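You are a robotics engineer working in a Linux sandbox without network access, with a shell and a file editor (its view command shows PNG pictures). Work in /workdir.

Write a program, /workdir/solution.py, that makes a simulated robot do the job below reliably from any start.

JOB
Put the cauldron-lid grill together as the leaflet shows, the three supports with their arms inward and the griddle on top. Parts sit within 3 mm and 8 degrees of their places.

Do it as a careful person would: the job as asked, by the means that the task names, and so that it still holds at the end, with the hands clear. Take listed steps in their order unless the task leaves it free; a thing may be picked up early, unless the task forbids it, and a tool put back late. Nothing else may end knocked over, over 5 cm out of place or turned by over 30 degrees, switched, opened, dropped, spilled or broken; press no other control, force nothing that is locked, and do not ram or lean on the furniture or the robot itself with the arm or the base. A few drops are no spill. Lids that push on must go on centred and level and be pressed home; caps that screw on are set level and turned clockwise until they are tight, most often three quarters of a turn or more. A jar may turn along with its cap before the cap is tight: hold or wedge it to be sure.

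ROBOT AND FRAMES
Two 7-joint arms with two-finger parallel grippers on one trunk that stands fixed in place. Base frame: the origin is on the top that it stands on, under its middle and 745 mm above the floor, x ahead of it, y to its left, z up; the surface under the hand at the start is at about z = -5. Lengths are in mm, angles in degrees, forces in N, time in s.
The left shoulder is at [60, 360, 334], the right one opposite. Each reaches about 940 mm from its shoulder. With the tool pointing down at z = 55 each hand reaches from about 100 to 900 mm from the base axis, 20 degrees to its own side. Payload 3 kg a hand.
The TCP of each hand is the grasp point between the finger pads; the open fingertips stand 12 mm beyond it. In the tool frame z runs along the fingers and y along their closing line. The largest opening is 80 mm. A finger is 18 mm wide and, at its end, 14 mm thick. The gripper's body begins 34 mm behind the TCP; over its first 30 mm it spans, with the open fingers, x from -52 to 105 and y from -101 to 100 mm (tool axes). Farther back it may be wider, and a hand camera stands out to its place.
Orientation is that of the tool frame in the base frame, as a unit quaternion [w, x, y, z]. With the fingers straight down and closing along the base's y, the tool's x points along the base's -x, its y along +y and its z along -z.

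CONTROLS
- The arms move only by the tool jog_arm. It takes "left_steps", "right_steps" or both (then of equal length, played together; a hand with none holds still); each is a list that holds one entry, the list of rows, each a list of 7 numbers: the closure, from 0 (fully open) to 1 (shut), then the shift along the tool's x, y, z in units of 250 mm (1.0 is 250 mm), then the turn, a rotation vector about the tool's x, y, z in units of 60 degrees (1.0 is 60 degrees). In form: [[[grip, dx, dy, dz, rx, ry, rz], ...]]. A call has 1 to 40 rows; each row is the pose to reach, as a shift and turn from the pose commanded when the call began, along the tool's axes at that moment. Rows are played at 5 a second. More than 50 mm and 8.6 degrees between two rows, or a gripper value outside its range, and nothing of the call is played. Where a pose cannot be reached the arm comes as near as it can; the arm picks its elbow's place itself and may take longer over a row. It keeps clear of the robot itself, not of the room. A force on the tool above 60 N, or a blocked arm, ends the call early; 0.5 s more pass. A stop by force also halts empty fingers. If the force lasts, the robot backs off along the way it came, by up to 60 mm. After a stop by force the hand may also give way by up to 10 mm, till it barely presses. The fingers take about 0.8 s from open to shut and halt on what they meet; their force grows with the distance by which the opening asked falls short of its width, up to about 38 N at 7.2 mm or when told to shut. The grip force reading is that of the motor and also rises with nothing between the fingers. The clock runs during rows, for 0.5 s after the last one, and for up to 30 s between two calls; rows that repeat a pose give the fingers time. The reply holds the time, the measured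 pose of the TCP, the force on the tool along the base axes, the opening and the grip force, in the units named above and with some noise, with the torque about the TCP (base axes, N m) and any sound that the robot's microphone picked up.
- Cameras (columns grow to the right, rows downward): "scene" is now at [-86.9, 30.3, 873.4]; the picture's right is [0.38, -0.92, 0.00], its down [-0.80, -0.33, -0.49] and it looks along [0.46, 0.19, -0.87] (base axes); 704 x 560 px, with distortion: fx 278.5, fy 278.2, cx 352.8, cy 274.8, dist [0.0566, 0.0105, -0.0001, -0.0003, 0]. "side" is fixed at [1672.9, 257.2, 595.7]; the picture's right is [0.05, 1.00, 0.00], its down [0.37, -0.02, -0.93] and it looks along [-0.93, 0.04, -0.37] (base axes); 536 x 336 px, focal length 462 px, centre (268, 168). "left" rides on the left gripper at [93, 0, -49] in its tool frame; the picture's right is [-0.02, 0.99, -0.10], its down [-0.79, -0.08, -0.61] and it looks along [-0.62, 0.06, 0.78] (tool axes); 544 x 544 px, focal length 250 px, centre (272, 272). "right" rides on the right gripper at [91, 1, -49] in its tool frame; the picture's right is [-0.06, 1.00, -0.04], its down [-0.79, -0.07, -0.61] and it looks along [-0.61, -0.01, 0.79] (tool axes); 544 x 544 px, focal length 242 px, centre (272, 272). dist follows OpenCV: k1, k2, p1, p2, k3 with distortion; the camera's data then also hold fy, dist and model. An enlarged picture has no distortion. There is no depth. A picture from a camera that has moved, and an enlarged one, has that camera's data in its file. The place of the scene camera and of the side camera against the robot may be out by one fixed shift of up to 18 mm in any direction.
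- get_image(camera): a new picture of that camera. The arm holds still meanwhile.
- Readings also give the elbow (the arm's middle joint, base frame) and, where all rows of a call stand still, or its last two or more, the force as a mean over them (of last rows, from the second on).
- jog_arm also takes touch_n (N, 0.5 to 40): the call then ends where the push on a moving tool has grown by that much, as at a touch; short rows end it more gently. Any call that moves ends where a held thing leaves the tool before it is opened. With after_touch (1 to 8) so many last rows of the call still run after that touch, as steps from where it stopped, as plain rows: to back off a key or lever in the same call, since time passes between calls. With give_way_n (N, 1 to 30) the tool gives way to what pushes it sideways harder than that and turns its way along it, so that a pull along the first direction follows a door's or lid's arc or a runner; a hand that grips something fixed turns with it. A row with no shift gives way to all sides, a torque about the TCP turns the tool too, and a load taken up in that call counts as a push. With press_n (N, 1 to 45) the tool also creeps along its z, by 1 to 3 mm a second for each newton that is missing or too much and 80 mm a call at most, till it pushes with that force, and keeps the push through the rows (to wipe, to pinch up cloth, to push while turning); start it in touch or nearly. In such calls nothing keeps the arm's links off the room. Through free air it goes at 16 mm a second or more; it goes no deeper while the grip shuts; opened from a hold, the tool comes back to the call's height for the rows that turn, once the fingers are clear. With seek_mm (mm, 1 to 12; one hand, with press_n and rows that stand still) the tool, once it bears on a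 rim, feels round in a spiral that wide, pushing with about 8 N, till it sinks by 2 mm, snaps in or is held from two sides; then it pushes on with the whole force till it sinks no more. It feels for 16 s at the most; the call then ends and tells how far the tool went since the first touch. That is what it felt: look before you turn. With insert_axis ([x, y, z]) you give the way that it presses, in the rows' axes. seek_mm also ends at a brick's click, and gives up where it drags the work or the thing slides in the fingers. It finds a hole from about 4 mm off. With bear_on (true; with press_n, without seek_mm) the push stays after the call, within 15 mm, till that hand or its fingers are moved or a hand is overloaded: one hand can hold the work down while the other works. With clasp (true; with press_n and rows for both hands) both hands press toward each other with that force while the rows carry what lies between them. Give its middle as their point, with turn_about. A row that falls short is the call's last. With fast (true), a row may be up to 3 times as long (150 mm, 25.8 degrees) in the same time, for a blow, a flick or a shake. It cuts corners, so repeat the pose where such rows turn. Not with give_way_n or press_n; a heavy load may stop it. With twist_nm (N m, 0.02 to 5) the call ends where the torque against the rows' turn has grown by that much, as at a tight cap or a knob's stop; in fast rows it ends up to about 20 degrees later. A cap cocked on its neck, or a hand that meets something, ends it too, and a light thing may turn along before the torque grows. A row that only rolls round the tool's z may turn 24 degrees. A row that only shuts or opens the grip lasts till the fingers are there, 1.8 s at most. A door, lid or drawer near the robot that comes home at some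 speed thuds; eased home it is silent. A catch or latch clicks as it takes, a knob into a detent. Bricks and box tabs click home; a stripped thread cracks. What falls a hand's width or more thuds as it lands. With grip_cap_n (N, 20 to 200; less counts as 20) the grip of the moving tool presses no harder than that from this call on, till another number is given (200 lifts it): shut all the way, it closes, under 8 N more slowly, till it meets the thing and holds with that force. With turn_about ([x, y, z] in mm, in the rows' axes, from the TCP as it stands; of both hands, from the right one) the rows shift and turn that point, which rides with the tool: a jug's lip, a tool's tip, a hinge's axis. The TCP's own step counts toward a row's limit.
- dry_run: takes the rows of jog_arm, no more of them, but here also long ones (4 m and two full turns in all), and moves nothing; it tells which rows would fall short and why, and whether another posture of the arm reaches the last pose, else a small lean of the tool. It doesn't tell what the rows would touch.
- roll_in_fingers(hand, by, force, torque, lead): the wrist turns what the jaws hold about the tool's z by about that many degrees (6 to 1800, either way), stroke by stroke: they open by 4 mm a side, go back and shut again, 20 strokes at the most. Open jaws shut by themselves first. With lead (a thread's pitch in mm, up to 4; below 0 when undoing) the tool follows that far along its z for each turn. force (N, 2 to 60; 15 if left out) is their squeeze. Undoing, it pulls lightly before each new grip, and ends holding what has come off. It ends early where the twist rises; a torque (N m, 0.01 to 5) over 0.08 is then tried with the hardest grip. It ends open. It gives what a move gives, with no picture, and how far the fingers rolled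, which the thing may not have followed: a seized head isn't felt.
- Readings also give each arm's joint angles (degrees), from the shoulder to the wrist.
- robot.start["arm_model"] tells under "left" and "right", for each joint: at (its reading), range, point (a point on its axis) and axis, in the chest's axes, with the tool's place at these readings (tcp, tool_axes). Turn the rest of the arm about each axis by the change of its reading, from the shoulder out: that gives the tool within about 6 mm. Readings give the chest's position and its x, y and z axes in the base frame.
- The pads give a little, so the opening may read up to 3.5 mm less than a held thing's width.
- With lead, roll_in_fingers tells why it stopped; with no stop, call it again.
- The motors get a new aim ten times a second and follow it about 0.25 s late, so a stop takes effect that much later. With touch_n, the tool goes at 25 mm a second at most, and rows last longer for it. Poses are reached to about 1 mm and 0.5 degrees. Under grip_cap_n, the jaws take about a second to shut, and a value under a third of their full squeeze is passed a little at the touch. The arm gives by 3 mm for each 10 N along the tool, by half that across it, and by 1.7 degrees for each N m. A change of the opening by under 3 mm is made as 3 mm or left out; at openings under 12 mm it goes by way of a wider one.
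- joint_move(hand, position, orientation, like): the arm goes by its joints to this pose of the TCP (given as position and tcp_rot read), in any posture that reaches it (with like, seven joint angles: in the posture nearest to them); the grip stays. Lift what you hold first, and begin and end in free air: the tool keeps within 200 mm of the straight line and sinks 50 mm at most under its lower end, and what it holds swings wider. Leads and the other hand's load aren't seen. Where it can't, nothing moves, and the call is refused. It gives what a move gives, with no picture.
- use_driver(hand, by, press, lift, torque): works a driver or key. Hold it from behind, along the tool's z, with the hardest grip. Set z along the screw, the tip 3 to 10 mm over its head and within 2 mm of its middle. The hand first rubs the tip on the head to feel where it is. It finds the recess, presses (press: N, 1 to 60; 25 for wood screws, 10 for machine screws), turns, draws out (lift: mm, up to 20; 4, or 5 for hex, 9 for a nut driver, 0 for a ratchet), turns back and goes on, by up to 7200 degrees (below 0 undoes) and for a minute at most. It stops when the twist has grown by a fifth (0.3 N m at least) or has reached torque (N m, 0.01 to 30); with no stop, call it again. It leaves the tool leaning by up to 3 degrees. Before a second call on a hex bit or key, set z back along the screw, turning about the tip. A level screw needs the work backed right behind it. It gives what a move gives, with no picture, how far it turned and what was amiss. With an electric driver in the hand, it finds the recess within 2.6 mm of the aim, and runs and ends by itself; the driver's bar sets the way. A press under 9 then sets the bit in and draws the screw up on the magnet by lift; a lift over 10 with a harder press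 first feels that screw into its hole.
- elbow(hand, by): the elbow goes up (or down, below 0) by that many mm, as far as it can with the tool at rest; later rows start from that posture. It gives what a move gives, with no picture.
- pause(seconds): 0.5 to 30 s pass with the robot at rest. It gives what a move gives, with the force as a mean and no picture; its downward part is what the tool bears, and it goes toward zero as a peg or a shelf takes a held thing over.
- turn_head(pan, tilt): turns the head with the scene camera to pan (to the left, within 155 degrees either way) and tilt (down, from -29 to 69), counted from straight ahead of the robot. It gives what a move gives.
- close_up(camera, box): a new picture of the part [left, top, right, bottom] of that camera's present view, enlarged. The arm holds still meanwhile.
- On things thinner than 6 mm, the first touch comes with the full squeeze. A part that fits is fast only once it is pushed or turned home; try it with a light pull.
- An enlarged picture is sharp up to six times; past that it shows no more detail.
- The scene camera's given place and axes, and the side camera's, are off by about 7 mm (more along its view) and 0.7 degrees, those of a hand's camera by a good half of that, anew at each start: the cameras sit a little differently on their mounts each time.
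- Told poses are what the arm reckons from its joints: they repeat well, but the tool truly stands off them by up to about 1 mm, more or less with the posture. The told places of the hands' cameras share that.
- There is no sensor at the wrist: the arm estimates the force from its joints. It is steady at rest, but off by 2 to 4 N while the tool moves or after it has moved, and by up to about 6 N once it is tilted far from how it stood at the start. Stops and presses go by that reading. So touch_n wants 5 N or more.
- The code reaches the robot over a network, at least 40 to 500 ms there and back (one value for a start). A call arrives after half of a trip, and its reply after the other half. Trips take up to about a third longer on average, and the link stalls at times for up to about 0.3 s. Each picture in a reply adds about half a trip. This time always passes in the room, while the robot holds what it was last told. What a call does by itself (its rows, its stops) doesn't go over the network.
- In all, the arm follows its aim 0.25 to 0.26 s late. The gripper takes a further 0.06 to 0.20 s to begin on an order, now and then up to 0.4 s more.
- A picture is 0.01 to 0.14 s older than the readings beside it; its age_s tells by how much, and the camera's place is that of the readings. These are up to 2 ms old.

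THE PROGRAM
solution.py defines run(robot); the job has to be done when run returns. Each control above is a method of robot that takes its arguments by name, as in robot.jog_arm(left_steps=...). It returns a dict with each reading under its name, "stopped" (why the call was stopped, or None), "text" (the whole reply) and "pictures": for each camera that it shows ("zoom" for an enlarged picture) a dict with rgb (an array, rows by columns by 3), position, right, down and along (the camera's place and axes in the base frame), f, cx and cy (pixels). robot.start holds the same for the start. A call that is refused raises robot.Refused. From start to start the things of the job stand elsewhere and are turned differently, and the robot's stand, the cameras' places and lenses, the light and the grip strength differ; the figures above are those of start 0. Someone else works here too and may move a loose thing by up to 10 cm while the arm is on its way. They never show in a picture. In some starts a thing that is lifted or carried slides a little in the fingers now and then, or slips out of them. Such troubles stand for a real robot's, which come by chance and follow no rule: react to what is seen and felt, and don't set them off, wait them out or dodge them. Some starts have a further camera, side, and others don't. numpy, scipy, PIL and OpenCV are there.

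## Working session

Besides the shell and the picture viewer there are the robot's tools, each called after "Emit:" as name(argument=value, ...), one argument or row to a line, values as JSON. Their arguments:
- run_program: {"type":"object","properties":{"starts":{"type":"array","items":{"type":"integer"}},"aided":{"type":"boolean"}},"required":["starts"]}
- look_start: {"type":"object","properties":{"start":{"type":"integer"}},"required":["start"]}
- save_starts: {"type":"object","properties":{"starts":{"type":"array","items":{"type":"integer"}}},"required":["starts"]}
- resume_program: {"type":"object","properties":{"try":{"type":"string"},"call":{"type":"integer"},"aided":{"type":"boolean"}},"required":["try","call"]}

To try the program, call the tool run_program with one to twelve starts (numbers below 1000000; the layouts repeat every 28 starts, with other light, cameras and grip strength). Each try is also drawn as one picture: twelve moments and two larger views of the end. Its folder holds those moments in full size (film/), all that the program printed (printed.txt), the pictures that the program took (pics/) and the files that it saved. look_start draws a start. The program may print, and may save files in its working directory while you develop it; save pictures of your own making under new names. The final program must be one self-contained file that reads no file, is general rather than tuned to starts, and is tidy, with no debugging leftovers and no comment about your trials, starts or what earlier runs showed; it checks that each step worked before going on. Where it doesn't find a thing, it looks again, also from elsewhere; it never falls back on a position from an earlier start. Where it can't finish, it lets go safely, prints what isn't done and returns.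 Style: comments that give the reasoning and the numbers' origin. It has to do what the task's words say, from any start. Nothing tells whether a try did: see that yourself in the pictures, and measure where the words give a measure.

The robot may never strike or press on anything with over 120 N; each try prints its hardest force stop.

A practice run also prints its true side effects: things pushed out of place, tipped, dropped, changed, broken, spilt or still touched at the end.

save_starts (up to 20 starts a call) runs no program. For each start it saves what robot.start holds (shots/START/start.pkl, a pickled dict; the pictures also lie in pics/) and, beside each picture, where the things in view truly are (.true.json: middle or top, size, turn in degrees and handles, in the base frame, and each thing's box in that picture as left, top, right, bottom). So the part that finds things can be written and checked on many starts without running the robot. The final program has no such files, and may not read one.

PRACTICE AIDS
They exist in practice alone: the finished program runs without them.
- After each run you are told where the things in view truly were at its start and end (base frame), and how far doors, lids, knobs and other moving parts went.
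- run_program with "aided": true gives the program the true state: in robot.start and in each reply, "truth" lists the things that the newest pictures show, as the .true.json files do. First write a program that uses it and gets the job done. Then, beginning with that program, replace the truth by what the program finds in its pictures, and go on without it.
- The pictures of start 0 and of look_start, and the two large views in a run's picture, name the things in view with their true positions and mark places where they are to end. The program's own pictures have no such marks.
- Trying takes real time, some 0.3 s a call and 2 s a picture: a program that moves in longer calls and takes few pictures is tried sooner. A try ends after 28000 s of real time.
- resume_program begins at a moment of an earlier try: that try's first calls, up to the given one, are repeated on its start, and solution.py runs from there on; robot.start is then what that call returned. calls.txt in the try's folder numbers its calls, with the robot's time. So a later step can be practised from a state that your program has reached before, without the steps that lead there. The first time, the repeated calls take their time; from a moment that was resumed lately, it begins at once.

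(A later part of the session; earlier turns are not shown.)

```bash
cd /workdir && sed -n 820,1290p solution.py
```

```text
FINGERS_DOWN = pose(turn=[0, 180, 0])  # the hand's camera is then on the side of -x
ROW_TIME = 0.2
TOUCH = 7  # N; the force reading is off by up to 4 N in motion
HIGH = 350  # a TCP this high clears the leaflet (270 mm) even where a joint move sags by 50
HEAD_TILT = 60  # puts the middle of the scene camera's picture 400 mm ahead on the table


def downward(yaw, pitch=0, at=(0, 0, 0)):
    """A tool pose with the fingers down; pitch leans it so that its camera's side rises."""
    return pose(at) @ spin(yaw) @ FINGERS_DOWN @ pose(turn=[0, pitch, 0])


class Arm:
    def __init__(self, robot, side):
        self.robot, self.side = robot, side
        start, model = robot.start, robot.start["arm_model"][side]
        chest = pose(start["chest position"], np.transpose(start["chest axes"]))
        self.zero, self.limits = np.array(model["at"]), np.array(model["range"], float)
        self.pivots = apply(chest, model["point"])
        self.axes = unit(model["axis"]) @ chest[:3, :3].T
        self.zero_tool = chest @ pose(model["tcp"], turn_vector(np.transpose(model["tool_axes"])))
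        self.shoulder = self.pivots[0]
        self.outward = np.sign(self.shoulder[1])
        self.read(start)
        self.opening = float(np.clip(self.gap, 0, 80))
        self.wide = View.of(start["pictures"][side])
        self.mount = inv(self.tool) @ self.wide.camera  # as told
        self.mount_error = np.eye(4)  # as found by calibration
        self.parked = False

    def read(self, reply):
        w, x, y, z = reply[f"{self.side}_tcp_rot"]
        self.tool = pose(reply[f"{self.side}_position"], Rotation.from_quat([x, y, z, w]).as_matrix())
        self.joints = np.array(reply[f"{self.side}_joint angles"], float)
        self.gap = reply[f"{self.side}_finger_gap"]
        self.force = np.array(reply[f"{self.side}_ft_force"], float)
        self.stopped = reply["stopped"]

    # Kinematics, for many poses at once.

    def forward(self, joints):
        """The tool's poses, and the joints' places and axes."""
        m = np.tile(np.eye(4), (len(joints), 1, 1))
        pivots, axes = [], []
        for pivot, axis, angle in zip(self.pivots, self.axes, (joints - self.zero).T):
            pivots.append(m[:, :3, :3] @ pivot + m[:, :3, 3])
            axes.append(m[:, :3, :3] @ axis)
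            m[:, :3, :3] = m[:, :3, :3] @ turn_matrix(np.outer(angle, axis))
            m[:, :3, 3] = pivots[-1] - m[:, :3, :3] @ pivot
        return m @ self.zero_tool, np.stack(pivots, 1), np.stack(axes, 1)

    def forearm(self, joints):
        """Points along the forearm and the wrist, which bulge along the wrist's axis."""
        _, (pivots,), (axes,) = self.forward(joints[None])
        return np.vstack([np.linspace(pivots[3], pivots[4] + side * axes[5], 12) for side in (-55, 0, 55)])

    def solve(self, tools):
        """Joint angles with the elbow up, and how far they are from a limit (below 0: no reach)."""
        tools = np.array(tools)
        low, high = self.limits.T.copy()
        low[3] = 28  # the elbow is straight at 27 degrees
        joints = np.tile([0.0, 10, 0, 120, 0, 50, 0], (len(tools), 1))
        joints[:, 0] = heading((tools[:, :3, 3] - self.shoulder).T) * self.axes[0, 2]
        swivel = 1.3 * np.clip(joints[:, 0] - 60, 0, 35)  # reaching across, the elbow gives way to the mast
        rest = inv(self.forward(joints)[0]) @ tools
        roll = np.arctan2(rest[:, 1, 0] - rest[:, 0, 1], rest[:, 0, 0] + rest[:, 1, 1])
        joints[:, 6] = np.degrees(roll) * (self.axes[6] @ self.zero_tool[:3, 2])
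        for steps_left in range(30, 0, -1):
            now, pivots, axes = self.forward(joints)
            # 300 mm of shift weigh as much as a radian of turn.
            error = np.c_[(tools - now)[:, :3, 3] / 300, np.radians(turn_vector(tools @ inv(now)))]
            rates = np.concatenate([np.cross(axes, now[:, None, :3, 3] - pivots) / 300, axes], 2)
            undo = rates @ inv(rates.transpose(0, 2, 1) @ rates + 1e-3 * np.eye(6))
            wish = np.zeros_like(joints)
            wish[:, 2] = 0.3 * np.radians(swivel - joints[:, 2]) * (steps_left > 5)
            left = error - np.einsum("nj,njk->nk", wish, rates)
            change = np.degrees(wish + np.einsum("njk,nk->nj", undo, left))
            joints += change * np.minimum(1, 25 / (abs(change).max(1, keepdims=True) + 1e-9))
            joints[:, :6] = np.clip(joints[:, :6], low[:6], high[:6])
        middle = self.limits[6].mean()
        joints[:, 6] = (joints[:, 6] - middle + 180) % 360 - 180 + middle
        margin = np.minimum(joints - low, high - joints).min(1)
        return joints, np.where(norm(error, axis=1) * 300 < 0.5, margin, -1)

    # Moves. Rows count from the measured pose, so each move also mends the last one's error.

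    def rows(self, tools):
        rows, last = [], np.zeros(3)
        for tool in tools:
            step = inv(self.tool) @ tool
            turn = turn_vector(step)
            if norm(turn - last) > 180:  # past half a turn the vector flips over
                turn -= 360 * unit(turn)
            rows.append([1 - self.opening / 80, *(step[:3, 3] / 250), *(turn / 60)])
            last = turn
        return {f"{self.side}_steps": [np.array(rows).tolist()]}

    def play(self, tools, **options):
        """Plays tool poses as rows; says whether they ran to their end."""
        for first in range(0, len(tools), 40):
            self.read(self.robot.jog_arm(**self.rows(tools[first:first + 40]), **options))
            if self.stopped:
                return False
        return True

    def line(self, goal, speed, **options):
        """Goes straight toward the goal at an even speed (mm/s); says whether nothing stopped it."""
        shift, turn = goal[:3, 3] - self.tool[:3, 3], turn_vector(goal @ inv(self.tool))
        count = int(max(norm(shift) / (speed * ROW_TIME), norm(turn) / 6)) + 1
        return self.play([moved(self.tool, shift * t, turn * t)
                          for t in np.arange(1, count + 1) / count], **options)

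    def move(self, goal, speed=120, **options):
        """A straight move that has to arrive."""
        # After a push the robot's aim lies beyond the tool, and the next move is out by that much.
        if self.line(goal, speed, **options) and norm((goal - self.tool)[:3, 3]) > 2.5:
            self.line(goal, speed, touch_n=TOUCH)
        self.expect(goal)

    def way_to(self, goal):
        """Poses along a straight line with a soft start and end, on which the wrist turns
        the way round that its limits allow."""
        joints = self.solve([goal])[0][0]
        start, shift = self.tool[:3, 3], goal[:3, 3] - self.tool[:3, 3]
        for count in itertools.count(int(norm(shift) / 28) + 2):
            ease = 0.5 - 0.5 * np.cos(np.linspace(0, np.pi, count + 1))[:, None]
            way = self.forward(self.joints + ease * (joints - self.joints))[0]
            if norm(turn_vector(way[1:] @ inv(way[:-1])), axis=1).max() < 7:
                break
        way[:, :3, 3] = start + ease * shift
        way[-1] = goal
        return way

    def reaches(self, goal, *further):
        """Whether the robot's own check passes the way over the top to the goal, and on to the
        further poses. It alone knows how near the arm may come to the rest of the robot."""
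        way = self.way_to(self.lifted(goal, HIGH))
        rows = self.rows([*way[1:-1:len(way) // 10 + 1], way[-1], goal, *further])
        return "fall short" not in self.robot.dry_run(**rows)["text"]

    def glide(self, goal):
        """A long move that has to arrive."""
        if self.solve([goal])[1][0] < 0:
            raise Setback(f"the {self.side} hand can't reach there")
        way = self.way_to(goal)
        # A call turns less than half a turn, beyond which a rotation vector is ill-behaved.
        turned = np.cumsum(norm(turn_vector(way[1:] @ inv(way[:-1])), axis=1))
        leg = turned // (turned[-1] / (turned[-1] // 150 + 1) + 1e-6)
        for i in np.unique(leg):
            if not self.play(way[1:][leg == i]):
                break
        self.expect(goal, 12)  # the arm is still settling

    def expect(self, goal, within=4):
        miss = inv(goal) @ self.tool
        if self.stopped or norm(miss[:3, 3]) > within or norm(turn_vector(miss)) > 3:
            raise Setback(f"the {self.side} hand did not arrive ({self.stopped or 'it fell short'})")

    def lifted(self, tool, height):
        """The pose raised to the height at least; a stretched arm draws in on the way."""
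        inward = unit((self.shoulder - tool[:3, 3]) * [1, 1, 0])
        goals = [moved(tool, UP * max(height - tool[2, 3], 0) + inward * d) for d in (0, 40, -40, 100, -100)]
        return goals[np.argmax(self.solve(goals)[1] > 3)]

    def rise(self, height=HIGH):
        if self.tool[2, 3] < height - 5:
            self.line(self.lifted(self.tool, height), 200)

    def swing(self, goal):
        """A joint move through free air. It also brings the elbow back up, which drifts during rows."""
        x, y, z, w = Rotation.from_matrix(goal[:3, :3]).as_quat().tolist()
        try:
            self.read(self.robot.joint_move(hand=self.side, position=goal[:3, 3].tolist(),
                                            orientation=[w, x, y, z], like=self.solve([goal])[0][0].tolist()))
        except self.robot.Refused:
            self.glide(goal)

    def travel(self, goal):
        """Takes the empty hand over the top of everything, and as near to the goal as it gets."""
        self.stand_by()
        # Close to the rest of the robot the posture matters, so there it keeps the one that was checked.
        cramped = max(goal[0, 3], self.tool[0, 3]) < 280 and self.reaches(goal)
        (self.glide if cramped else self.swing)(self.lifted(goal, HIGH))
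        if not self.line(goal, 200):
            self.expect(goal)

    def aloft(self, yaw):
        yaw *= self.outward
        return downward(yaw, at=self.shoulder * [1, 1, 0] + apply(spin(yaw), [520, 0, 600]))

    def park(self):
        """High up and then out to its own side, over the booths. There the arm is out of the
        scene camera's view, and its shoulder bulges least toward the other arm."""
        if not self.parked:
            self.rise(450)
            self.swing(self.aloft(0))
            self.swing(self.aloft(95))
            self.parked = True

    def stand_by(self):
        """Brings the empty hand over the top of everything, and opens it."""
        if self.parked:
            self.swing(self.aloft(0))
            self.parked = False
        self.rise()
        if self.opening < 80:
            self.grip(80)

    def grip(self, opening):
        self.opening = float(np.clip(opening, 0, 80))
        self.play([self.tool])

    def settle(self):
        """Gives fingers that have lost their hold the time to shut."""
        self.read(self.robot.pause(seconds=1))

    def eye(self, tool):
        """The camera's pose at a pose of the tool."""
        return tool @ self.mount @ self.mount_error

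    def facing(self, point, yaw, pitch, off, distance):
        """The tool pose that has the point so far from the camera, and so many degrees off
        the fingers' line. The fingers hide what lies more than 50 degrees off."""
        return downward(yaw, pitch, point) @ pose(-self.mount[:3, 3] - turn_matrix([0, -off, 0]) @ UP * distance)

    def would_see(self, tool, points, obstacles):
        """The share of the points that the camera would see from this pose of the tool."""
        self.wide.camera, self.wide.screens = self.eye(tool), []
        return self.wide.screen(obstacles).shows(points).mean()

    def look(self, points, margin):
        """An enlarged picture of the points, with a margin (mm) round them."""
        seen = apply(inv(self.eye(self.tool)), points)
        pixels = self.wide.pixels(seen)
        pad = margin * self.wide.f / np.maximum(seen[:, 2:], 30)
        low = np.clip((pixels - pad).min(0), 0, self.wide.size)
        high = np.clip((pixels + pad).max(0), 0, self.wide.size)
        half = np.clip((high - low).max(), self.wide.size.min() / 6, self.wide.size.min() - 2) / 2
        middle = np.clip((low + high) / 2, half, self.wide.size - half)
        reply = self.robot.close_up(camera=self.side, box=[int(v) for v in (*middle - half, *middle + half)])
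        view = View.of(reply["pictures"]["zoom"])
        # The camera's pose is told with more digits than the tool's.
        self.tool = view.camera @ inv(self.mount)
        view.camera = self.eye(self.tool)
        return view.screen([(PALM, self.tool), (fingers(round(self.gap)), self.tool)])


def overview(robot, pan=0):
    """One sharp picture of all that the arms can reach, pieced together from six enlargements."""
    robot.turn_head(pan=pan, tilt=HEAD_TILT)
    wide = View.of(robot.get_image(camera="scene")["pictures"]["scene"])
    f, centre, size = 1200.0, np.array([920.0, 520.0]), (1840, 1080)
    total, weights = np.zeros((size[1], size[0], 3), np.float32), np.full(size[::-1], 1e-6, np.float32)
    for middle in itertools.product((-0.48, 0, 0.48), (-0.2, 0.23)):  # as tangents of the view angle
        corners = np.clip((middle + np.outer([-1, 1], [0.3, 0.24])) * wide.f + wide.centre, 0, wide.size)
        reply = robot.close_up(camera="scene", box=[int(v) for v in corners.ravel()])
        tile = View.of(reply["pictures"]["zoom"])
        warp = np.c_[np.eye(2) * f / tile.f, centre - tile.centre * f / tile.f]
        fade = np.outer(*(np.minimum(np.arange(n), np.arange(n)[::-1]) for n in tile.size[::-1]))
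        weight = cv2.warpAffine(fade.astype(np.float32), warp, size)
        total += cv2.warpAffine(tile.rgb, warp, size) * weight[..., None]
        weights += weight
    if pan:  # the mast turns with the head, and the planner takes it to face ahead
        robot.turn_head(pan=0, tilt=HEAD_TILT)
    return View((total / weights[..., None]).astype(np.uint8), wide.camera, f, centre)


def calibrate(arm, body):
    """Finds how the hand's camera truly sits, and the body's true place and size, from
    pictures of the body at several distances and turns of the wrist. Returns the body."""
    bearing, sightings = heading(body.place - arm.shoulder), []
    for turn, pitch, distance in ((0, 0, 390), (0, 0, 210), (90, 20, 300), (90, 0, 200), (180, 0, 210)):
        # The same look may also be had with the wrist turned otherwise, or with the elbow less bent.
        tools = [pose(body.place, UP * bearing) @ pose(turn=[0, tip, 0])
                 @ arm.facing(np.zeros(3), -arm.outward * turn * share, pitch, 25, distance)
                 for tip in (0, 15, 30) for share in (1, -1, 0.7, -0.7)]
        arm.stand_by()
        tool = next(filter(arm.reaches, itertools.compress(tools, arm.solve(tools)[1] > 8)), None)
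        if tool is None:
            continue
        arm.travel(tool)
        view = arm.look(body.points, 40)
        found, at = find_again(view, body, body.shape, 60)
        if found < FOUND:
            raise Setback(f"the {arm.side} hand's camera doesn't find the grill's body")
        at = refine([view], body.shape, at, [5, 5, 10, 1, 1, 1], (1, 0.7, 0.5, 0.35, 0.35))[1]
        points, pixels, _ = view.edges(body.shape, at, 6.0)
        sightings.append((view, arm.tool @ arm.mount, points, pixels))
        body = Thing(GRILL, pose(at[:3, 3], [0, 0, heading(at[:, 0])]), body.scale)

    def misses(x):
        at, error = sized(moved(body.at, x[:3], x[3:6]), 1 + x[6] / 100), pose(x[7:10], x[10:])
        return np.concatenate([(view.pixels(apply(inv(told @ error) @ at, points)) - pixels).ravel()
                               / view.per_mm(body.place) for view, told, points, pixels in sightings])

    # The weak pull toward zero only matters if some of the poses were out of reach.
    x = least_squares(lambda x: np.r_[misses(x), 0.02 * x[7:]], np.zeros(13)).x
    if len(sightings) < 3 or misses(x).std() > 0.5:  # the pins' play; more means that the body has moved
        raise Setback("the pictures of the grill's body don't agree")
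    arm.mount_error = pose(x[7:10], x[10:])
    return Thing(GRILL, moved(body.at, x[:3], x[3:6]), body.scale * (1 + x[6] / 100))


# ------------------------------------------------------------------ planning grasps and looks
# Costs only rank the choices. A unit is about a degree of the tool's lean, and the weights
# make a lean of 40 degrees better than a joint within 10 degrees of its limit, or 1 mm of room.

SLACK = 18  # of the open jaws: 9 mm a side is well over the error of a close look
WITHDRAWAL = pose([0, 0, -45])  # takes the open fingers clear of any part
STAND_OFF = pose([0, 0, -130])  # takes a hand clear of the other one
MID_AIR = (500, 0, 450)  # where both hands reach well, and clear the leaflet even when level
MOST_LEAN = 48  # beyond it, the wrist comes down to the things on the table


@dataclass(eq=False)
class Plan:
    arm: Arm
    grasp: np.ndarray  # the tool in the part's frame
    width: float
    seat: np.ndarray  # the part's place in the body's frame
    cost: float

    @property
    def opening(self):
        return min(round(self.width) + SLACK, 80)


def lean(tools):
    return angle_between(-tools[..., :3, 2], UP)


def grasps(thing):
    """(hold, tool pose in the part's frame) for all ways to take it."""
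    plumb = thing.at[2, :3]
    up = np.sign(plumb) * (abs(plumb) == abs(plumb).max())  # the part's axis that points upward most
    tips = np.array([(x, 0, z) for x, z in FINGERTIP])
    for hold in thing.kind.holds:
        floor = (thing.shape.points @ up).min() + thing.scale * hold.ledge + 1.5
        for turn, side, pitch in itertools.product(hold.spins, hold.sides, hold.pitches):
            tool = (downward(turn, side + pitch, thing.scale * np.array(hold.point))
                    @ pose([0, 0, -PAD_MIDDLE - hold.rim]) @ spin(90 if hold.rim else 0))
            if lean(thing.at @ tool) < MOST_LEAN and (side == 0 or not thing.upright):
                yield hold, moved(tool, up * max(floor - (apply(tool, tips) @ up).min(), 0))


def strain(margin):
    """The cost of coming this near (degrees) to a joint's limit."""
    return np.where(margin < 2, np.inf, 0.3 * np.maximum(22 - margin, 0) ** 2)


def room(shape, at, obstacles):
    """The least distance from the shape to any of the obstacles, each (shape, pose); 30 at most."""
    points = apply(at, shape.points)
    low, high, least = points.min(0) - 30, points.max(0) + 30, 30.0
    for other, other_at in obstacles:
        points = apply(other_at, other.points)
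        if (points.max(0) > low).all() and (points.min(0) < high).all():
            least = min(least, gap_between(shape, at, other, other_at))
    return least


def crowding(tool, opening, forearm, obstacles, table):
    """The cost of how near the hand comes to other things on its way down to this pose and back."""
    gaps = [shape.distance(apply(inv(at), forearm)) for shape, at in obstacles if shape not in (MAST, ARM_BASE)]
    if np.min([forearm[:, 2] - table - BOARD_HEIGHT, *gaps]) < FOREARM_RADIUS:
        return np.inf
    jaws, way = fingers(opening), [*(moved(tool, UP * rise) for rise in (0, 25, 60)), tool @ WITHDRAWAL]
    least = min(room(shape, at, obstacles) - spare for at in way for shape, spare in ((jaws, 0), (HAND_REST, 3)))
    least = min(least, apply(tool, HAND_REST.points)[:, 2].min() - table - 2 * BOARD_HEIGHT)
    sunk = max(table - apply(tool, jaws.points)[:, 2].min(), 0)
    return np.inf if least < 1 else 0.6 * max(9 - least, 0) ** 2 + 0.2 * (30 - least) + 10 * sunk


def plans(thing, arm, body, seats, obstacles, table, failures):
    """The grasps with which the hand can both take the part and set it in a seat, the easiest first."""
    ways, queue = list(grasps(thing)), []
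    if not ways:
        return
    holds, tools = [hold for hold, _ in ways], np.array([tool for _, tool in ways])
    picks, puts = thing.at @ tools, body.at @ np.array(seats)[:, None] @ tools
    costs = (lean(picks) + abs(np.degrees(np.arcsin(picks[:, 2, 1])))) / 2 + [hold.cost for hold in holds]
    for failed in failures:  # another line for the fingers may do better
        near = norm(picks[:, :3, 3] - failed[:3, 3], axis=1) < 20
        costs += 40 * near * (picks[:, :3, 1] @ failed[:3, 1]) ** 4
    joints, margin = arm.solve(picks)
    put_joints, put_margin = arm.solve(puts.reshape(-1, 4, 4))
    for above in (pose(UP * 75), pose(UP * 150)):
        margin = np.minimum(margin, arm.solve(above @ picks)[1])
        put_margin = np.minimum(put_margin, arm.solve(above @ puts.reshape(-1, 4, 4))[1])
    costs += strain(margin)
    put_costs = strain(put_margin) + np.where(lean(puts) < MOST_LEAN, lean(puts) / 2, np.inf).ravel()
    for i in np.flatnonzero(np.isfinite(costs)):
        # A round part may go in at any turn: that of any grasp with the same lean.
        alike = [i] if thing.kind is SUPPORT else np.flatnonzero(norm(tools[:, 2] - tools[i, 2], axis=1) < 1e-6)
        for s, j in itertools.product(range(len(seats)), alike):
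            n = s * len(tools) + j
            roll = abs(put_joints[n, 6] - joints[i, 6]) + abs(joints[i, 6] - arm.joints[6])
            heapq.heappush(queue, (costs[i] + put_costs[n] + 0.03 * roll, False, i, s, j))

    @functools.cache
    def crowded(i, s, opening):
        if gap_between(HAND_REST, tools[i], thing.shape, np.eye(4)) < 2:
            return np.inf
        tool, angles = (picks[i], joints[i]) if s is None else (puts[s, i], put_joints[s * len(tools) + i])
        return crowding(tool, opening, arm.forearm(angles), obstacles, table)

    offered = set()
    while queue and np.isfinite(queue[0][0]):  # crowding is slow to tell, so only front runners get it
        cost, whole, i, s, j = heapq.heappop(queue)
        if i in offered:
            continue
        plan = Plan(arm, tools[i], thing.scale * holds[i].width, seats[s] @ tools[j] @ inv(tools[i]), cost)
        if whole:
            offered.add(i)
            yield plan
        else:
            cost += crowded(i, None, plan.opening) + crowded(j, s, plan.opening)
            heapq.heappush(queue, (cost, True, i, s, j))


def hands_gap(first, second):
    """The least distance between two plans' hands on one part, as the second comes and the first leaves."""
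    back = pose([0, 0, -20])
    return min(room(shape, one, [(fingers(second.opening), other), (HAND_REST, other)])
               for one, other in ((first.grasp, second.grasp @ back), (first.grasp, second.grasp),
                                  (first.grasp @ back, second.grasp))
               for shape in (fingers(first.opening), HAND_REST))


def meeting(first, second):
    """The part's pose in mid-air at which both plans' hands come to it from their own sides."""
    between, across = (first.grasp - second.grasp)[:3, 2], [1e-3, -first.arm.outward, 0]
    level = pose(turn=unit(np.cross(between, across)) * angle_between(between, across))
    poses = np.array([pose(MID_AIR, [0, roll, 0]) @ level for roll in range(0, 360, 15)])
    return poses[np.argmin(sum(strain(plan.arm.solve(tools)[1]) + lean(tools) for plan in (first, second)
                               for tools in (poses @ plan.grasp, poses @ plan.grasp @ STAND_OFF)))]


def viewpoint(arm, thing, obstacles, earlier):
    """A tool pose, if there is one, from which the camera sees the thing well,
    and from another side than the earlier views."""
    middle, marks = thing.middle, apply(thing.at, thing.shown.points)
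    tools = np.array([arm.facing(middle, yaw, pitch, off, distance) for yaw in range(0, 360, 30)
                      for pitch, off in ((0, 10), (0, 35), (-12, 38)) for distance in (230, 330)])
    rays = arm.eye(tools)[:, :3, 3] - middle
    joints, margin = arm.solve(tools)
    costs = strain(margin) + 0.1 * norm(rays, axis=1) + 0.03 * abs(joints - arm.joints).sum(1)
    # Seen from straight above, or from one side only, a disc's tilt is in doubt.
    costs += np.maximum(35 - angle_between(rays, UP), 0)
    for view in earlier:
        costs += 2 * np.maximum(55 - angle_between(rays, view.camera[:3, 3] - middle), 0)
    queue = sorted((cost, False, i) for i, cost in enumerate(costs) if np.isfinite(cost))
    while queue:
        cost, whole, i = heapq.heappop(queue)
        if whole and arm.reaches(tools[i]):
            return tools[i]
        if not whole and min(room(shape, tools[i], obstacles) for shape in (HAND_REST, fingers(80))) > 25:
            heapq.heappush(queue, (cost + 150 * (1 - arm.would_see(tools[i], marks, obstacles)), True, i))
    return None


# ------------------------------------------------------------------ a part in the hand

def way_out(kind, at):
    """The way that a part leaves its place: a standing support along its peg, all else upward."""
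    return at[:3, 2] if kind is SUPPORT and at[2, 2] > 0.95 else UP


class Load:
    def __init__(self, thing, plan):
```

```bash
cd /workdir && sed -n 1290,1771p solution.py
```

```text
    def __init__(self, thing, plan):
        self.thing, self.plan, self.arm = thing, plan, plan.arm
        short = (inv(self.arm.tool) @ thing.at @ plan.grasp)[:3, 3]
        self.held = pose(short * [1, 0, 1]) @ inv(plan.grasp)  # in the tool frame; the jaws centre it along y
        self.home = self.arm.tool @ self.held

    @property
    def gripped(self):
        return -6 < self.arm.gap - self.plan.width < 3  # the pads give by up to 3.5 mm

    def check(self):
        self.thing.at = self.arm.tool @ self.held
        if not self.gripped:
            raise Setback(f"the {self.thing.kind.name} is not in the fingers")

    def bring(self, move, at, *speed, **options):
        """Takes the part to a pose by one of the arm's moves."""
        try:
            return move(at @ inv(self.held), *speed, **options)
        finally:
            self.check()

    def sight(self):
        """Measures how it sits in the fingers: first as it did before, else slid down and pivoted."""
        arm, shape = self.arm, self.thing.shape
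        sag = -unit(arm.tool[2, :3] * [1, 0, 1])
        for slides, pivots in (([0], [0]), (range(-4, 29, 4), range(-24, 25, 8))):
            poses = [pose(turn=[0, pivot, 0]) @ pose(sag * slide) @ self.held for slide in slides for pivot in pivots]
            view = arm.look(np.vstack([apply(arm.tool @ held, shape.points) for held in poses]), 6)
            found, at = best_of(fit_held(view, shape, arm.tool, held) for held in poses)
            if found > 0.6:  # all the edges that have contrast
                break
        if found < 0.35:  # no more than stray edges give
            raise Setback(f"the {self.thing.kind.name} doesn't show in the fingers")
        self.held = inv(arm.tool) @ at
        self.check()

    def pass_on(self, plan):
        """Hands the part over in mid-air, and returns it as the other hand's load."""
        taker, idle = plan.arm, plan
        self.arm.rise(MID_AIR[2])
        self.check()
        self.bring(self.arm.swing, meeting(self.plan, plan))
        self.sight()
        if hands_gap(replace(self.plan, grasp=inv(self.held)), plan) < 1:
            raise Setback(f"the {self.thing.kind.name} has slid too far to be handed over")
        tool = self.thing.at @ plan.grasp
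        taker.stand_by()
        try:
            taker.swing(tool @ STAND_OFF)
            taker.grip(plan.opening)
            for goal in (tool @ WITHDRAWAL, tool):
                taker.move(goal, touch_n=TOUCH)
            taker.grip(0)
            load = Load(self.thing, plan)
            load.check()
            idle = self.plan
        finally:  # the giver leaves only once the taker has it; else the taker leaves
            idle.arm.grip(idle.opening)
            idle.arm.line(idle.arm.tool @ STAND_OFF, 60)
            idle.arm.park()
        return load

    def lower(self, target):
        """Lowers the part by feel; says whether it went all the way down to the target."""
        lead, way = self.thing.kind.lead * self.thing.scale, way_out(self.thing.kind, target)

        def down_to(height, speed):
            return self.bring(self.arm.line, moved(target, way * height), speed, touch_n=TOUCH)

        def left():
            return (self.thing.at - target)[2, 3]

        # The short steps bring the arm onto its line before the part meets the pin or socket.
        if all(down_to(lead + height, 25) for height in (8, 4, 2)) and down_to(lead - 4, 8):
            for _ in range(2):  # a brush on a chamfer also stops it
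                if left() > 1.5:
                    down_to(-0.5, 12)
        return left() < 2.5  # the shortest lead, the cap's, is 7 mm

    def release(self):
        arm, tool, force = self.arm, self.arm.tool, self.arm.force
        arm.grip(self.plan.opening)
        # A pad that has caught on the part's edge pulls the hand aside. Lifting would flip
        # the part off its pin, so the pad is slid along it instead.
        for slide in (6, -6):
            if abs((inv(tool) @ arm.tool)[1, 3]) > 1.5 or abs((arm.force - force) @ tool[:3, 1]) > 4:
                arm.line(moved(tool, slide * unit(np.cross(UP, tool[:3, 1]))), 10)
        arm.line(arm.tool @ pose([0, 0, -12]), 15)
        arm.move(tool @ WITHDRAWAL, 60)


# ------------------------------------------------------------------ the job

# Where to try next (along and across the camera's view, mm) after landing on a rim.
# The chamfers catch a part from about 1 mm off. The arm lands a little differently each time,
# so the middle gets a second go.
NUDGES = [(0, 0), (0, 0), (1, 0), (-1, 0), (0, 1), (0, -1), (2.2, 0), (-2.2, 0)]
NEAR = 25  # how far an overview may misplace a part
FAR = 140  # how far a part may have gone: someone moves things by up to 100 mm, and a fall scatters them
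PATIENCE = 6  # setbacks in a row before the job is given up


class Job:
    def __init__(self, robot):
        self.robot = robot
        self.troubles = (Setback, robot.Refused)
        self.arms = [Arm(robot, side) for side in ("left", "right")]
        self.fixtures = [(MAST, np.eye(4))] + [(ARM_BASE, pose(arm.shoulder * [1, 1, 0])) for arm in self.arms]
        self.body = self.leaflet = self.scene_error = None
        self.loose, self.placed = [], []
        self.failures = []  # tool poses of grasps that went wrong
        self.doubted = []  # sightings that have led to nothing

    @property
    def table(self):
        return self.body.place[2] - DECK_HEIGHT * self.body.scale

    def others(self, but):
        return [thing for thing in (self.body, *self.loose, *self.placed) if thing is not but]

    def obstacles(self, but=None):
        return self.fixtures + [(thing.shape, thing.at) for thing in (self.leaflet, *self.others(but)) if thing]

    def assembly(self):
        """The body as it shows under the parts on it; they sit too loosely to measure it by."""
        back = inv(sized(self.body.at, self.body.scale))
        covers = [Cover(thing.kind.shape, back @ sized(thing.at, thing.scale)) for thing in self.placed]
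        return Shape(BODY.solids + covers, BODY.lines, self.body.scale)

    def move_body(self, at):
        for thing in self.placed:
            thing.at = at @ inv(self.body.at) @ thing.at
        self.body.at = at

    def to_do(self):
        return STEPS[len(self.placed):]

    def seats(self, kind):
        """The free places for this kind of part, in the body's frame."""
        scale = self.body.scale
        if kind is not SUPPORT:
            return [pose(UP * kind.seat * scale)]
        seats = [pose(scale * socket[:3, 3], socket) for socket in SOCKETS]
        return [seat for seat in seats
                if all(norm(thing.place - (self.body.at @ seat)[:3, 3]) > 20 for thing in self.placed)]

    def seated(self, thing):
        """A part that has missed its pin, socket or lips stands 7 mm or more too high, at one side at least."""
        # Pins and sockets leave no play to speak of. The griddle has some, so it is held
        # to the 3 mm that are allowed less the error of the measurement.
        play = 2.0 if thing.kind is GRIDDLE else 3.5
        for seat in self.seats(thing.kind):
            miss, points = inv(self.body.at @ seat) @ thing.at, thing.shape.points
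            if (norm(miss[:2, 3]) < play and abs(apply(miss, points) - points)[:, 2].max() < 5.5
                    and (thing.kind is not SUPPORT or abs(heading(miss[:, 0])) < 8)):
                return True
        return False

    def clear_view(self, but=None):
        for arm in sorted(self.arms, key=lambda arm: arm.outward * arm.tool[1, 3]):
            if arm is not but:
                arm.park()
        if but:
            but.stand_by()

    # Looking.

    def get_bearings(self):
        """Finds the body, if need be with the head turned aside, and calibrates both hands' cameras on it."""
        self.clear_view()
        body = next(filter(None, (find_body(overview(self.robot, pan)) for pan in (0, 30, -30))), None)
        if body is None:
            raise Setback("the grill's body is not in sight")
        for arm in self.arms:
            self.clear_view(but=arm)
            body = calibrate(arm, body)
        self.body = body

    def scene(self):
        """An overview. The first one calibrates the scene camera on the body; later ones check the body."""
        self.clear_view()
        view, body, shape = overview(self.robot), self.body, self.assembly()
        if self.scene_error is None:
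            seen = refine([view], shape, find_again(view, body, shape, 40)[1], [15, 15, 15, 0.7, 0.7, 2])[1]
            self.scene_error = body.at @ inv(seen)
        view.camera = self.scene_error @ view.camera
        if refine([view], shape, body.at, [3, 3, 1, 0.1, 0.1, 1])[0] < FOUND:
            found, at = find_again(view, body, shape, 130)
            if found > FOUND:
                self.move_body(at)
        return view

    def spots(self, radius):
        """Points on the table, 240 mm apart, out to that far from the body."""
        return [np.r_[self.body.place[:2] + shift, self.table]
                for shift in itertools.product(range(-480, 481, 240), repeat=2) if norm(shift) < radius]

    def possible(self, views, thing, known):
        """Whether a sighting is neither one of the known things nor a drawing on the leaflet."""
        if self.leaflet and self.leaflet.shape.distance(apply(inv(self.leaflet.at), thing.points)).min() < -12:
            return False
        return not any(same_spot(views, thing, other) for other in known)

    def survey(self):
        """Finds the parts that are still to go on, in an overview."""
        self.loose, seen, wanted = [], [], self.to_do()
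        view = self.scene()
        self.leaflet = self.leaflet or find_leaflet(view, self.body.place, self.table)
        view.screen(self.obstacles())

        def lacking(kind, least):
            return sum(thing.kind is kind and thing.found > least for thing in self.loose) < wanted.count(kind)

        def handicap(thing):
            """Far, tilted and already doubted sightings have to be clearer than others."""
            return (max(norm(thing.place - self.body.place) - BOARDS_REACH, 0) / 300
                    + angle_between(thing.at[:3, 2], UP) / 250
                    + sum(0.2 for old in self.doubted if old.kind is thing.kind and same_spot([view], thing, old)))

        for resting, kind in itertools.product((laid_out, askew), dict.fromkeys(wanted)):
            # From this far, too many dark corners pass for a support that lies flat.
            if lacking(kind, CLEAR) and (resting, kind) != (askew, SUPPORT):
                part = Thing(kind, np.eye(4), self.body.scale)
                seen += [replace(thing, found=thing.found - handicap(thing))
                         for thing in judge([view], part, guesses(view, part, resting, self.spots(600), 120, 12))]
                self.loose = []
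                for thing in sorted(seen, key=lambda thing: -thing.found):
                    if thing.found > FAINT and lacking(thing.kind, 0) and self.possible([view], thing, self.loose):
                        self.loose.append(thing)

    def locate(self, arm, thing, reach, least):
        """Looks for the part from two sides, up to reach from where it is thought to be,
        and takes a sighting whose likeness is the least or more."""
        views, obstacles = [], self.obstacles(but=thing)
        for _ in range(2):
            self.clear_view(but=arm)
            tool = viewpoint(arm, thing, obstacles, views)
            if tool is None:
                return False
            arm.travel(tool)
            views.append(arm.look(thing.points, reach).screen(obstacles))
        seats = [self.body.at @ seat for seat in self.seats(thing.kind)]
        near = norm((thing.middle - self.body.place)[:2]) < reach + 140  # the deck's corners
        twins = [other for other in self.others(thing) if other.kind is thing.kind]
        seen = pinpoint(views, thing, [at for at in seats if norm((at - thing.at)[:2, 3]) < reach],
                        [self.table, self.body.place[2]] if near else [self.table], reach,
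                        lambda one: self.possible(views, one, twins))
        if seen.found > least:
            thing.at, thing.found = seen.at, seen.found
        return seen.found > least

    def track_down(self, arm, thing, close_first=True):
        """Measures the part's pose, also if it has been moved or has fallen."""
        return (close_first and self.locate(arm, thing, NEAR, FAIR)
                or self.locate(arm, thing, FAR, FAINT) and self.locate(arm, thing, NEAR, FAIR))

    def next_part(self):
        """The next part to go on. It is sought where it was last seen, then in a new overview,
        and at last with the hands' cameras all round the body."""
        kind = self.to_do()[0]
        lost = self.body.place
        for anew in (False, True):
            if anew:
                self.survey()
            for _, arm, thing in sorted((self.prospect(thing) for thing in self.loose if thing.kind is kind),
                                        key=lambda prospect: (prospect[2].tries, prospect[0])):
                thing.tries += 1
                if (thing.tries <= 2 or thing.found > CLEAR) and self.track_down(arm, thing):
                    return thing
                self.loose.remove(thing)
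                self.doubted.append(thing)
                lost = lost if anew else thing.place
        for spot in sorted(self.spots(BOARDS_REACH), key=lambda spot: norm(spot - lost)):
            thing = Thing(kind, pose(spot), self.body.scale)
            if self.track_down(self.handiest(thing), thing, close_first=False):
                self.loose.append(thing)
                return thing
        raise Setback(f"the {kind.name} is not in sight")

    def sight_body(self, arm):
        body, shape, obstacles = self.body, self.assembly(), self.obstacles(but=self.body)
        found, at = refine([arm.look(body.points, 10).screen(obstacles)], shape, body.at, [3, 3, 1, 0.1, 0.1, 1])
        if found < FOUND:
            found, at = find_again(arm.look(body.points, 110).screen(obstacles), body, shape, 120)
        if found < FOUND:
            raise Setback("the grill's body is no longer where it was")
        self.move_body(at)

    # Handling.

    def offers(self, thing, at, seats, arms, most=40):
        """Plans to take the part from a pose to one of the seats: first those of the arm
        that has the easiest. The arm that is already at work has a small lead."""
        streams = [plans(replace(thing, at=at), arm, self.body, seats, self.obstacles(but=thing),
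                         self.table, self.failures) for arm in arms]
        heads = [(plan, stream) for stream in streams for plan in itertools.islice(stream, 1)]
        for plan, stream in sorted(heads, key=lambda head: head[0].cost + 10 * head[0].arm.parked):
            yield plan
            yield from itertools.islice(stream, most)

    def handiest(self, thing):
        return min(self.arms, key=lambda arm: abs(norm(thing.place - arm.shoulder) - 600))

    def prospect(self, thing):
        """How hard the part looks to put on, the arm for it, and the part."""
        best = next(self.offers(thing, thing.at, self.seats(thing.kind), self.arms), None)
        return (best.cost, best.arm, thing) if best else (np.inf, self.handiest(thing), thing)

    def passes(self, plan, at):
        """Whether the robot's own check lets the hand down to the part at that pose, give or take 4 mm."""
        self.clear_view(but=plan.arm)
        shifts = (UP * 150, *around(4, 60), *around(4, -2))
        return plan.arm.reaches(*(moved(at @ plan.grasp, shift) for shift in shifts))

    def takers(self, thing, arm):
        """Plans with which the arm can set the part in a seat once it has been handed the part."""
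        found = sorted((plan for seat in self.seats(thing.kind)
                        for plan in self.offers(thing, self.body.at @ seat, [seat], [arm], None)),
                       key=lambda plan: plan.cost)
        turns = [0]
        if thing.kind is not SUPPORT:  # a round part may be taken at any turn, so one plan of each lean will do
            found, turns = {tuple(plan.grasp[2].round(2)): plan for plan in found[::-1]}.values(), range(0, 360, 15)
        return [replace(plan, grasp=spin(turn) @ plan.grasp, seat=plan.seat @ spin(-turn))
                for plan in found if self.passes(plan, self.body.at @ plan.seat) for turn in turns]

    def plan(self, thing):
        """The easiest plan for the part, as a list. If no one grasp will do both where it lies and
        where it goes, as when it has fallen over, there are two: one hand passes it to the other."""
        for plan in self.offers(thing, thing.at, self.seats(thing.kind), self.arms):
            if self.passes(plan, thing.at) and self.passes(plan, self.body.at @ plan.seat):
                return [plan]
        pairs, refused = [], set()
        for giver, taker in itertools.permutations(self.arms):
            if firsts := list(self.offers(thing, thing.at, [inv(self.body.at) @ thing.at], [giver])):
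                pairs += itertools.product(firsts, self.takers(thing, taker))
        for first, second in sorted(pairs, key=lambda pair: pair[0].cost + pair[1].cost):
            if first not in refused and hands_gap(first, second) > 6:  # the part may yet slide a little
                if self.passes(first, thing.at):
                    return [first, second]
                refused.add(first)
        raise Setback(f"neither hand can take the {thing.kind.name} as it lies")

    def pick(self, thing, plan):
        arm, way, tool = plan.arm, way_out(thing.kind, thing.at), thing.at @ plan.grasp
        self.failures.append(tool)
        arm.travel(moved(tool, UP * 150))
        arm.opening = plan.opening
        arm.move(moved(tool, way * 60), touch_n=TOUCH)
        # A last look from close by; it leaves the tilt as the two views found it.
        view = arm.look(thing.points, 9).screen(self.obstacles(but=thing))
        at = refine([view], thing.shown, thing.at, [3, 3, 1, 0.03, 0.03, 0.5 if thing.kind is SUPPORT else 0.01])[1]
        if likeness(view, thing.shown, at) < FAINT or norm((at - thing.at)[:3, 3]) > 5:
            raise Setback(f"the {thing.kind.name} has moved")
        thing.at, tool = at, at @ plan.grasp
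        arm.move(moved(tool, way * 45), touch_n=TOUCH)
        if not arm.line(tool, 25, touch_n=TOUCH) and norm((tool - arm.tool)[:3, 3]) < 4:
            tool = moved(arm.tool, UP * 1.5)  # the fingertips have met what the part lies on
            arm.line(moved(tool, UP * 8), 25)
            arm.line(tool, 25, touch_n=TOUCH)
        arm.expect(tool)
        arm.grip(0)
        load = Load(thing, plan)
        load.check()
        self.failures.pop()
        return load

    def carry(self, load, target):
        """Takes the part over the top of everything else, to above the target."""
        top = 25 + max(other.points[:, 2].max() for other in self.others(load.thing))
        top += 0.5 * angle_between(load.thing.at[:3, 2], target[:3, 2])  # a hand that tips over sweeps lower
        for move, at in ((load.arm.move, load.thing.at), (load.arm.glide, target)):
            load.bring(move, moved(at, UP * max(top - apply(at, load.thing.shape.points)[:, 2].min(), 0)))

    def aim(self, load):
        """The seat's pose, from a close picture of the pin or socket that leads to it."""
        kind, target = load.thing.kind, self.body.at @ load.plan.seat
        if kind in WIDE:
            return target
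        guide = self.placed[STEPS.index(HEAD)] if kind in (RING, CAP) else self.body
        view = load.arm.look(apply(target, [UP * kind.lead / 2]), 20 if kind is SUPPORT else 40)
        found, at = refine([view.screen(self.obstacles(but=guide))], guide.shape, guide.at,
                           [1, 1, 0.5, 0.02, 0.02, 0.02], (1, 0.7, 0.5, 0.35, 0.25))
        if found < 0.3:  # the part in a leaning hand may hide it; then the body's pose has to do
            return target
        return at @ load.plan.seat if guide is self.body else pose([*at[:2, 3], target[2, 3]], target)

    def set_down(self, load, target, aim):
        """Sets the part on its pin or in its socket and lets go; aim tells the target anew each time."""
        thing = load.thing
        peep = 50 if thing.kind in (HEAD, RING, CAP) else 20  # so high, the camera sees the pin under it
        for along, across in NUDGES:
            load.bring(load.arm.move, moved(target, UP * (thing.kind.lead * thing.scale + peep)), touch_n=TOUCH)
            load.sight()
            target = aim(load)
            if thing.kind is not SUPPORT:  # a round part's turn is free
                target = target @ spin(heading((inv(target) @ thing.at)[:, 0]))
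            side = unit(load.arm.tool[:3, 1] * [1, 1, 0])
            if load.lower(moved(target, along * np.cross(UP, side) + across * side)):
                return load.release()
        raise Setback(f"the {thing.kind.name} doesn't go down into its place")

    def lift(self, load):
        way, outward = way_out(load.thing.kind, load.home), (load.thing.middle - self.body.place) * [1, 1, 0]
        if load.thing.kind in (RING, CAP) and 25 < norm(outward) < 65:
            way = unit(outward) + 0.7 * UP  # it has fallen into the pan, with an edge under the head
        load.bring(load.arm.move, moved(load.home, unit(way) * 25), 30)
        self.carry(load, load.thing.at)
        load.sight()

    def place(self, load):
        self.carry(load, self.body.at @ load.plan.seat)
        load.sight()
        if load.thing.kind not in WIDE:
            self.sight_body(load.arm)
        self.carry(load, self.body.at @ load.plan.seat)
        self.set_down(load, self.body.at @ load.plan.seat, self.aim)

    def put_on(self, thing):
        """Takes the part to its seat, or back where it was if that fails. Returns the arm that did it."""
        first, *further = self.plan(thing)
        if thing.kind in WIDE:
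            first.arm.travel(moved(self.body.at @ first.seat @ first.grasp, UP * 110))
            self.sight_body(first.arm)
        load = self.pick(thing, first)
        spot = [*thing.middle[:2], thing.points[:, 2].min()]
        try:
            self.lift(load)
            for plan in further:
                load = load.pass_on(plan)
                load.home = pose(spot, self.body.at @ plan.seat)
                plan.arm.swing(plan.arm.lifted(self.body.at @ plan.seat @ plan.grasp, MID_AIR[2]))
                load.check()
                load.sight()
            self.place(load)
        except self.troubles:
            if load.gripped:
                self.carry(load, load.home)
                self.set_down(load, load.home, lambda load: load.home)
            else:  # it has fallen, so the search begins below the hand
                thing.at = moved(thing.at, UP * (self.table + BOARD_HEIGHT - thing.points[:, 2].min()))
            raise
        return load.arm

    def step(self):
        """Puts the next part on, and sees that it sits right."""
        if self.body is None:
            self.get_bearings()
        thing = self.next_part()
        if not self.seated(thing):
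            arm = self.put_on(thing)
            if not (self.track_down(arm, thing) and self.seated(thing)):
                raise Setback(f"the {thing.kind.name} doesn't sit right")
        self.loose.remove(thing)
        self.placed.append(thing)

    def let_go(self):
        """Frees the hands. What they still hold is first lowered till it bears on something."""
        for arm in self.arms:
            if arm.opening == 0:
                arm.settle()
                if arm.gap > 5:
                    arm.line(moved(arm.tool, UP * (self.table - arm.tool[2, 3])), 25, touch_n=TOUCH)
                arm.grip(arm.gap + SLACK)
            arm.rise()


def run(robot):
    job, setbacks = Job(robot), 0
    while job.to_do() and setbacks < PATIENCE:
        try:
            job.let_go()
            job.step()
            setbacks = 0
        except job.troubles as trouble:
            print(f"Trying again: {trouble}.")
            setbacks += 1
    with contextlib.suppress(*job.troubles):
        job.let_go()
        job.clear_view()
    missing = ", ".join(kind.name for kind in job.to_do())
    print(f"Not put on: {missing}." if missing else "The grill is together.")
```

```bash
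cd /workdir && rm -rf dev/src_ctx8 && cp -r src dev/src_ctx8 && cp solution.py dev/solution_ctx8.py && (python3 -m pyflakes solution.py 2>/dev/null || echo "no pyflakes") && df -h /workdir | tail -1
```

```text
no pyflakes
/dev/vda        252G   11G   71G  14% /
```

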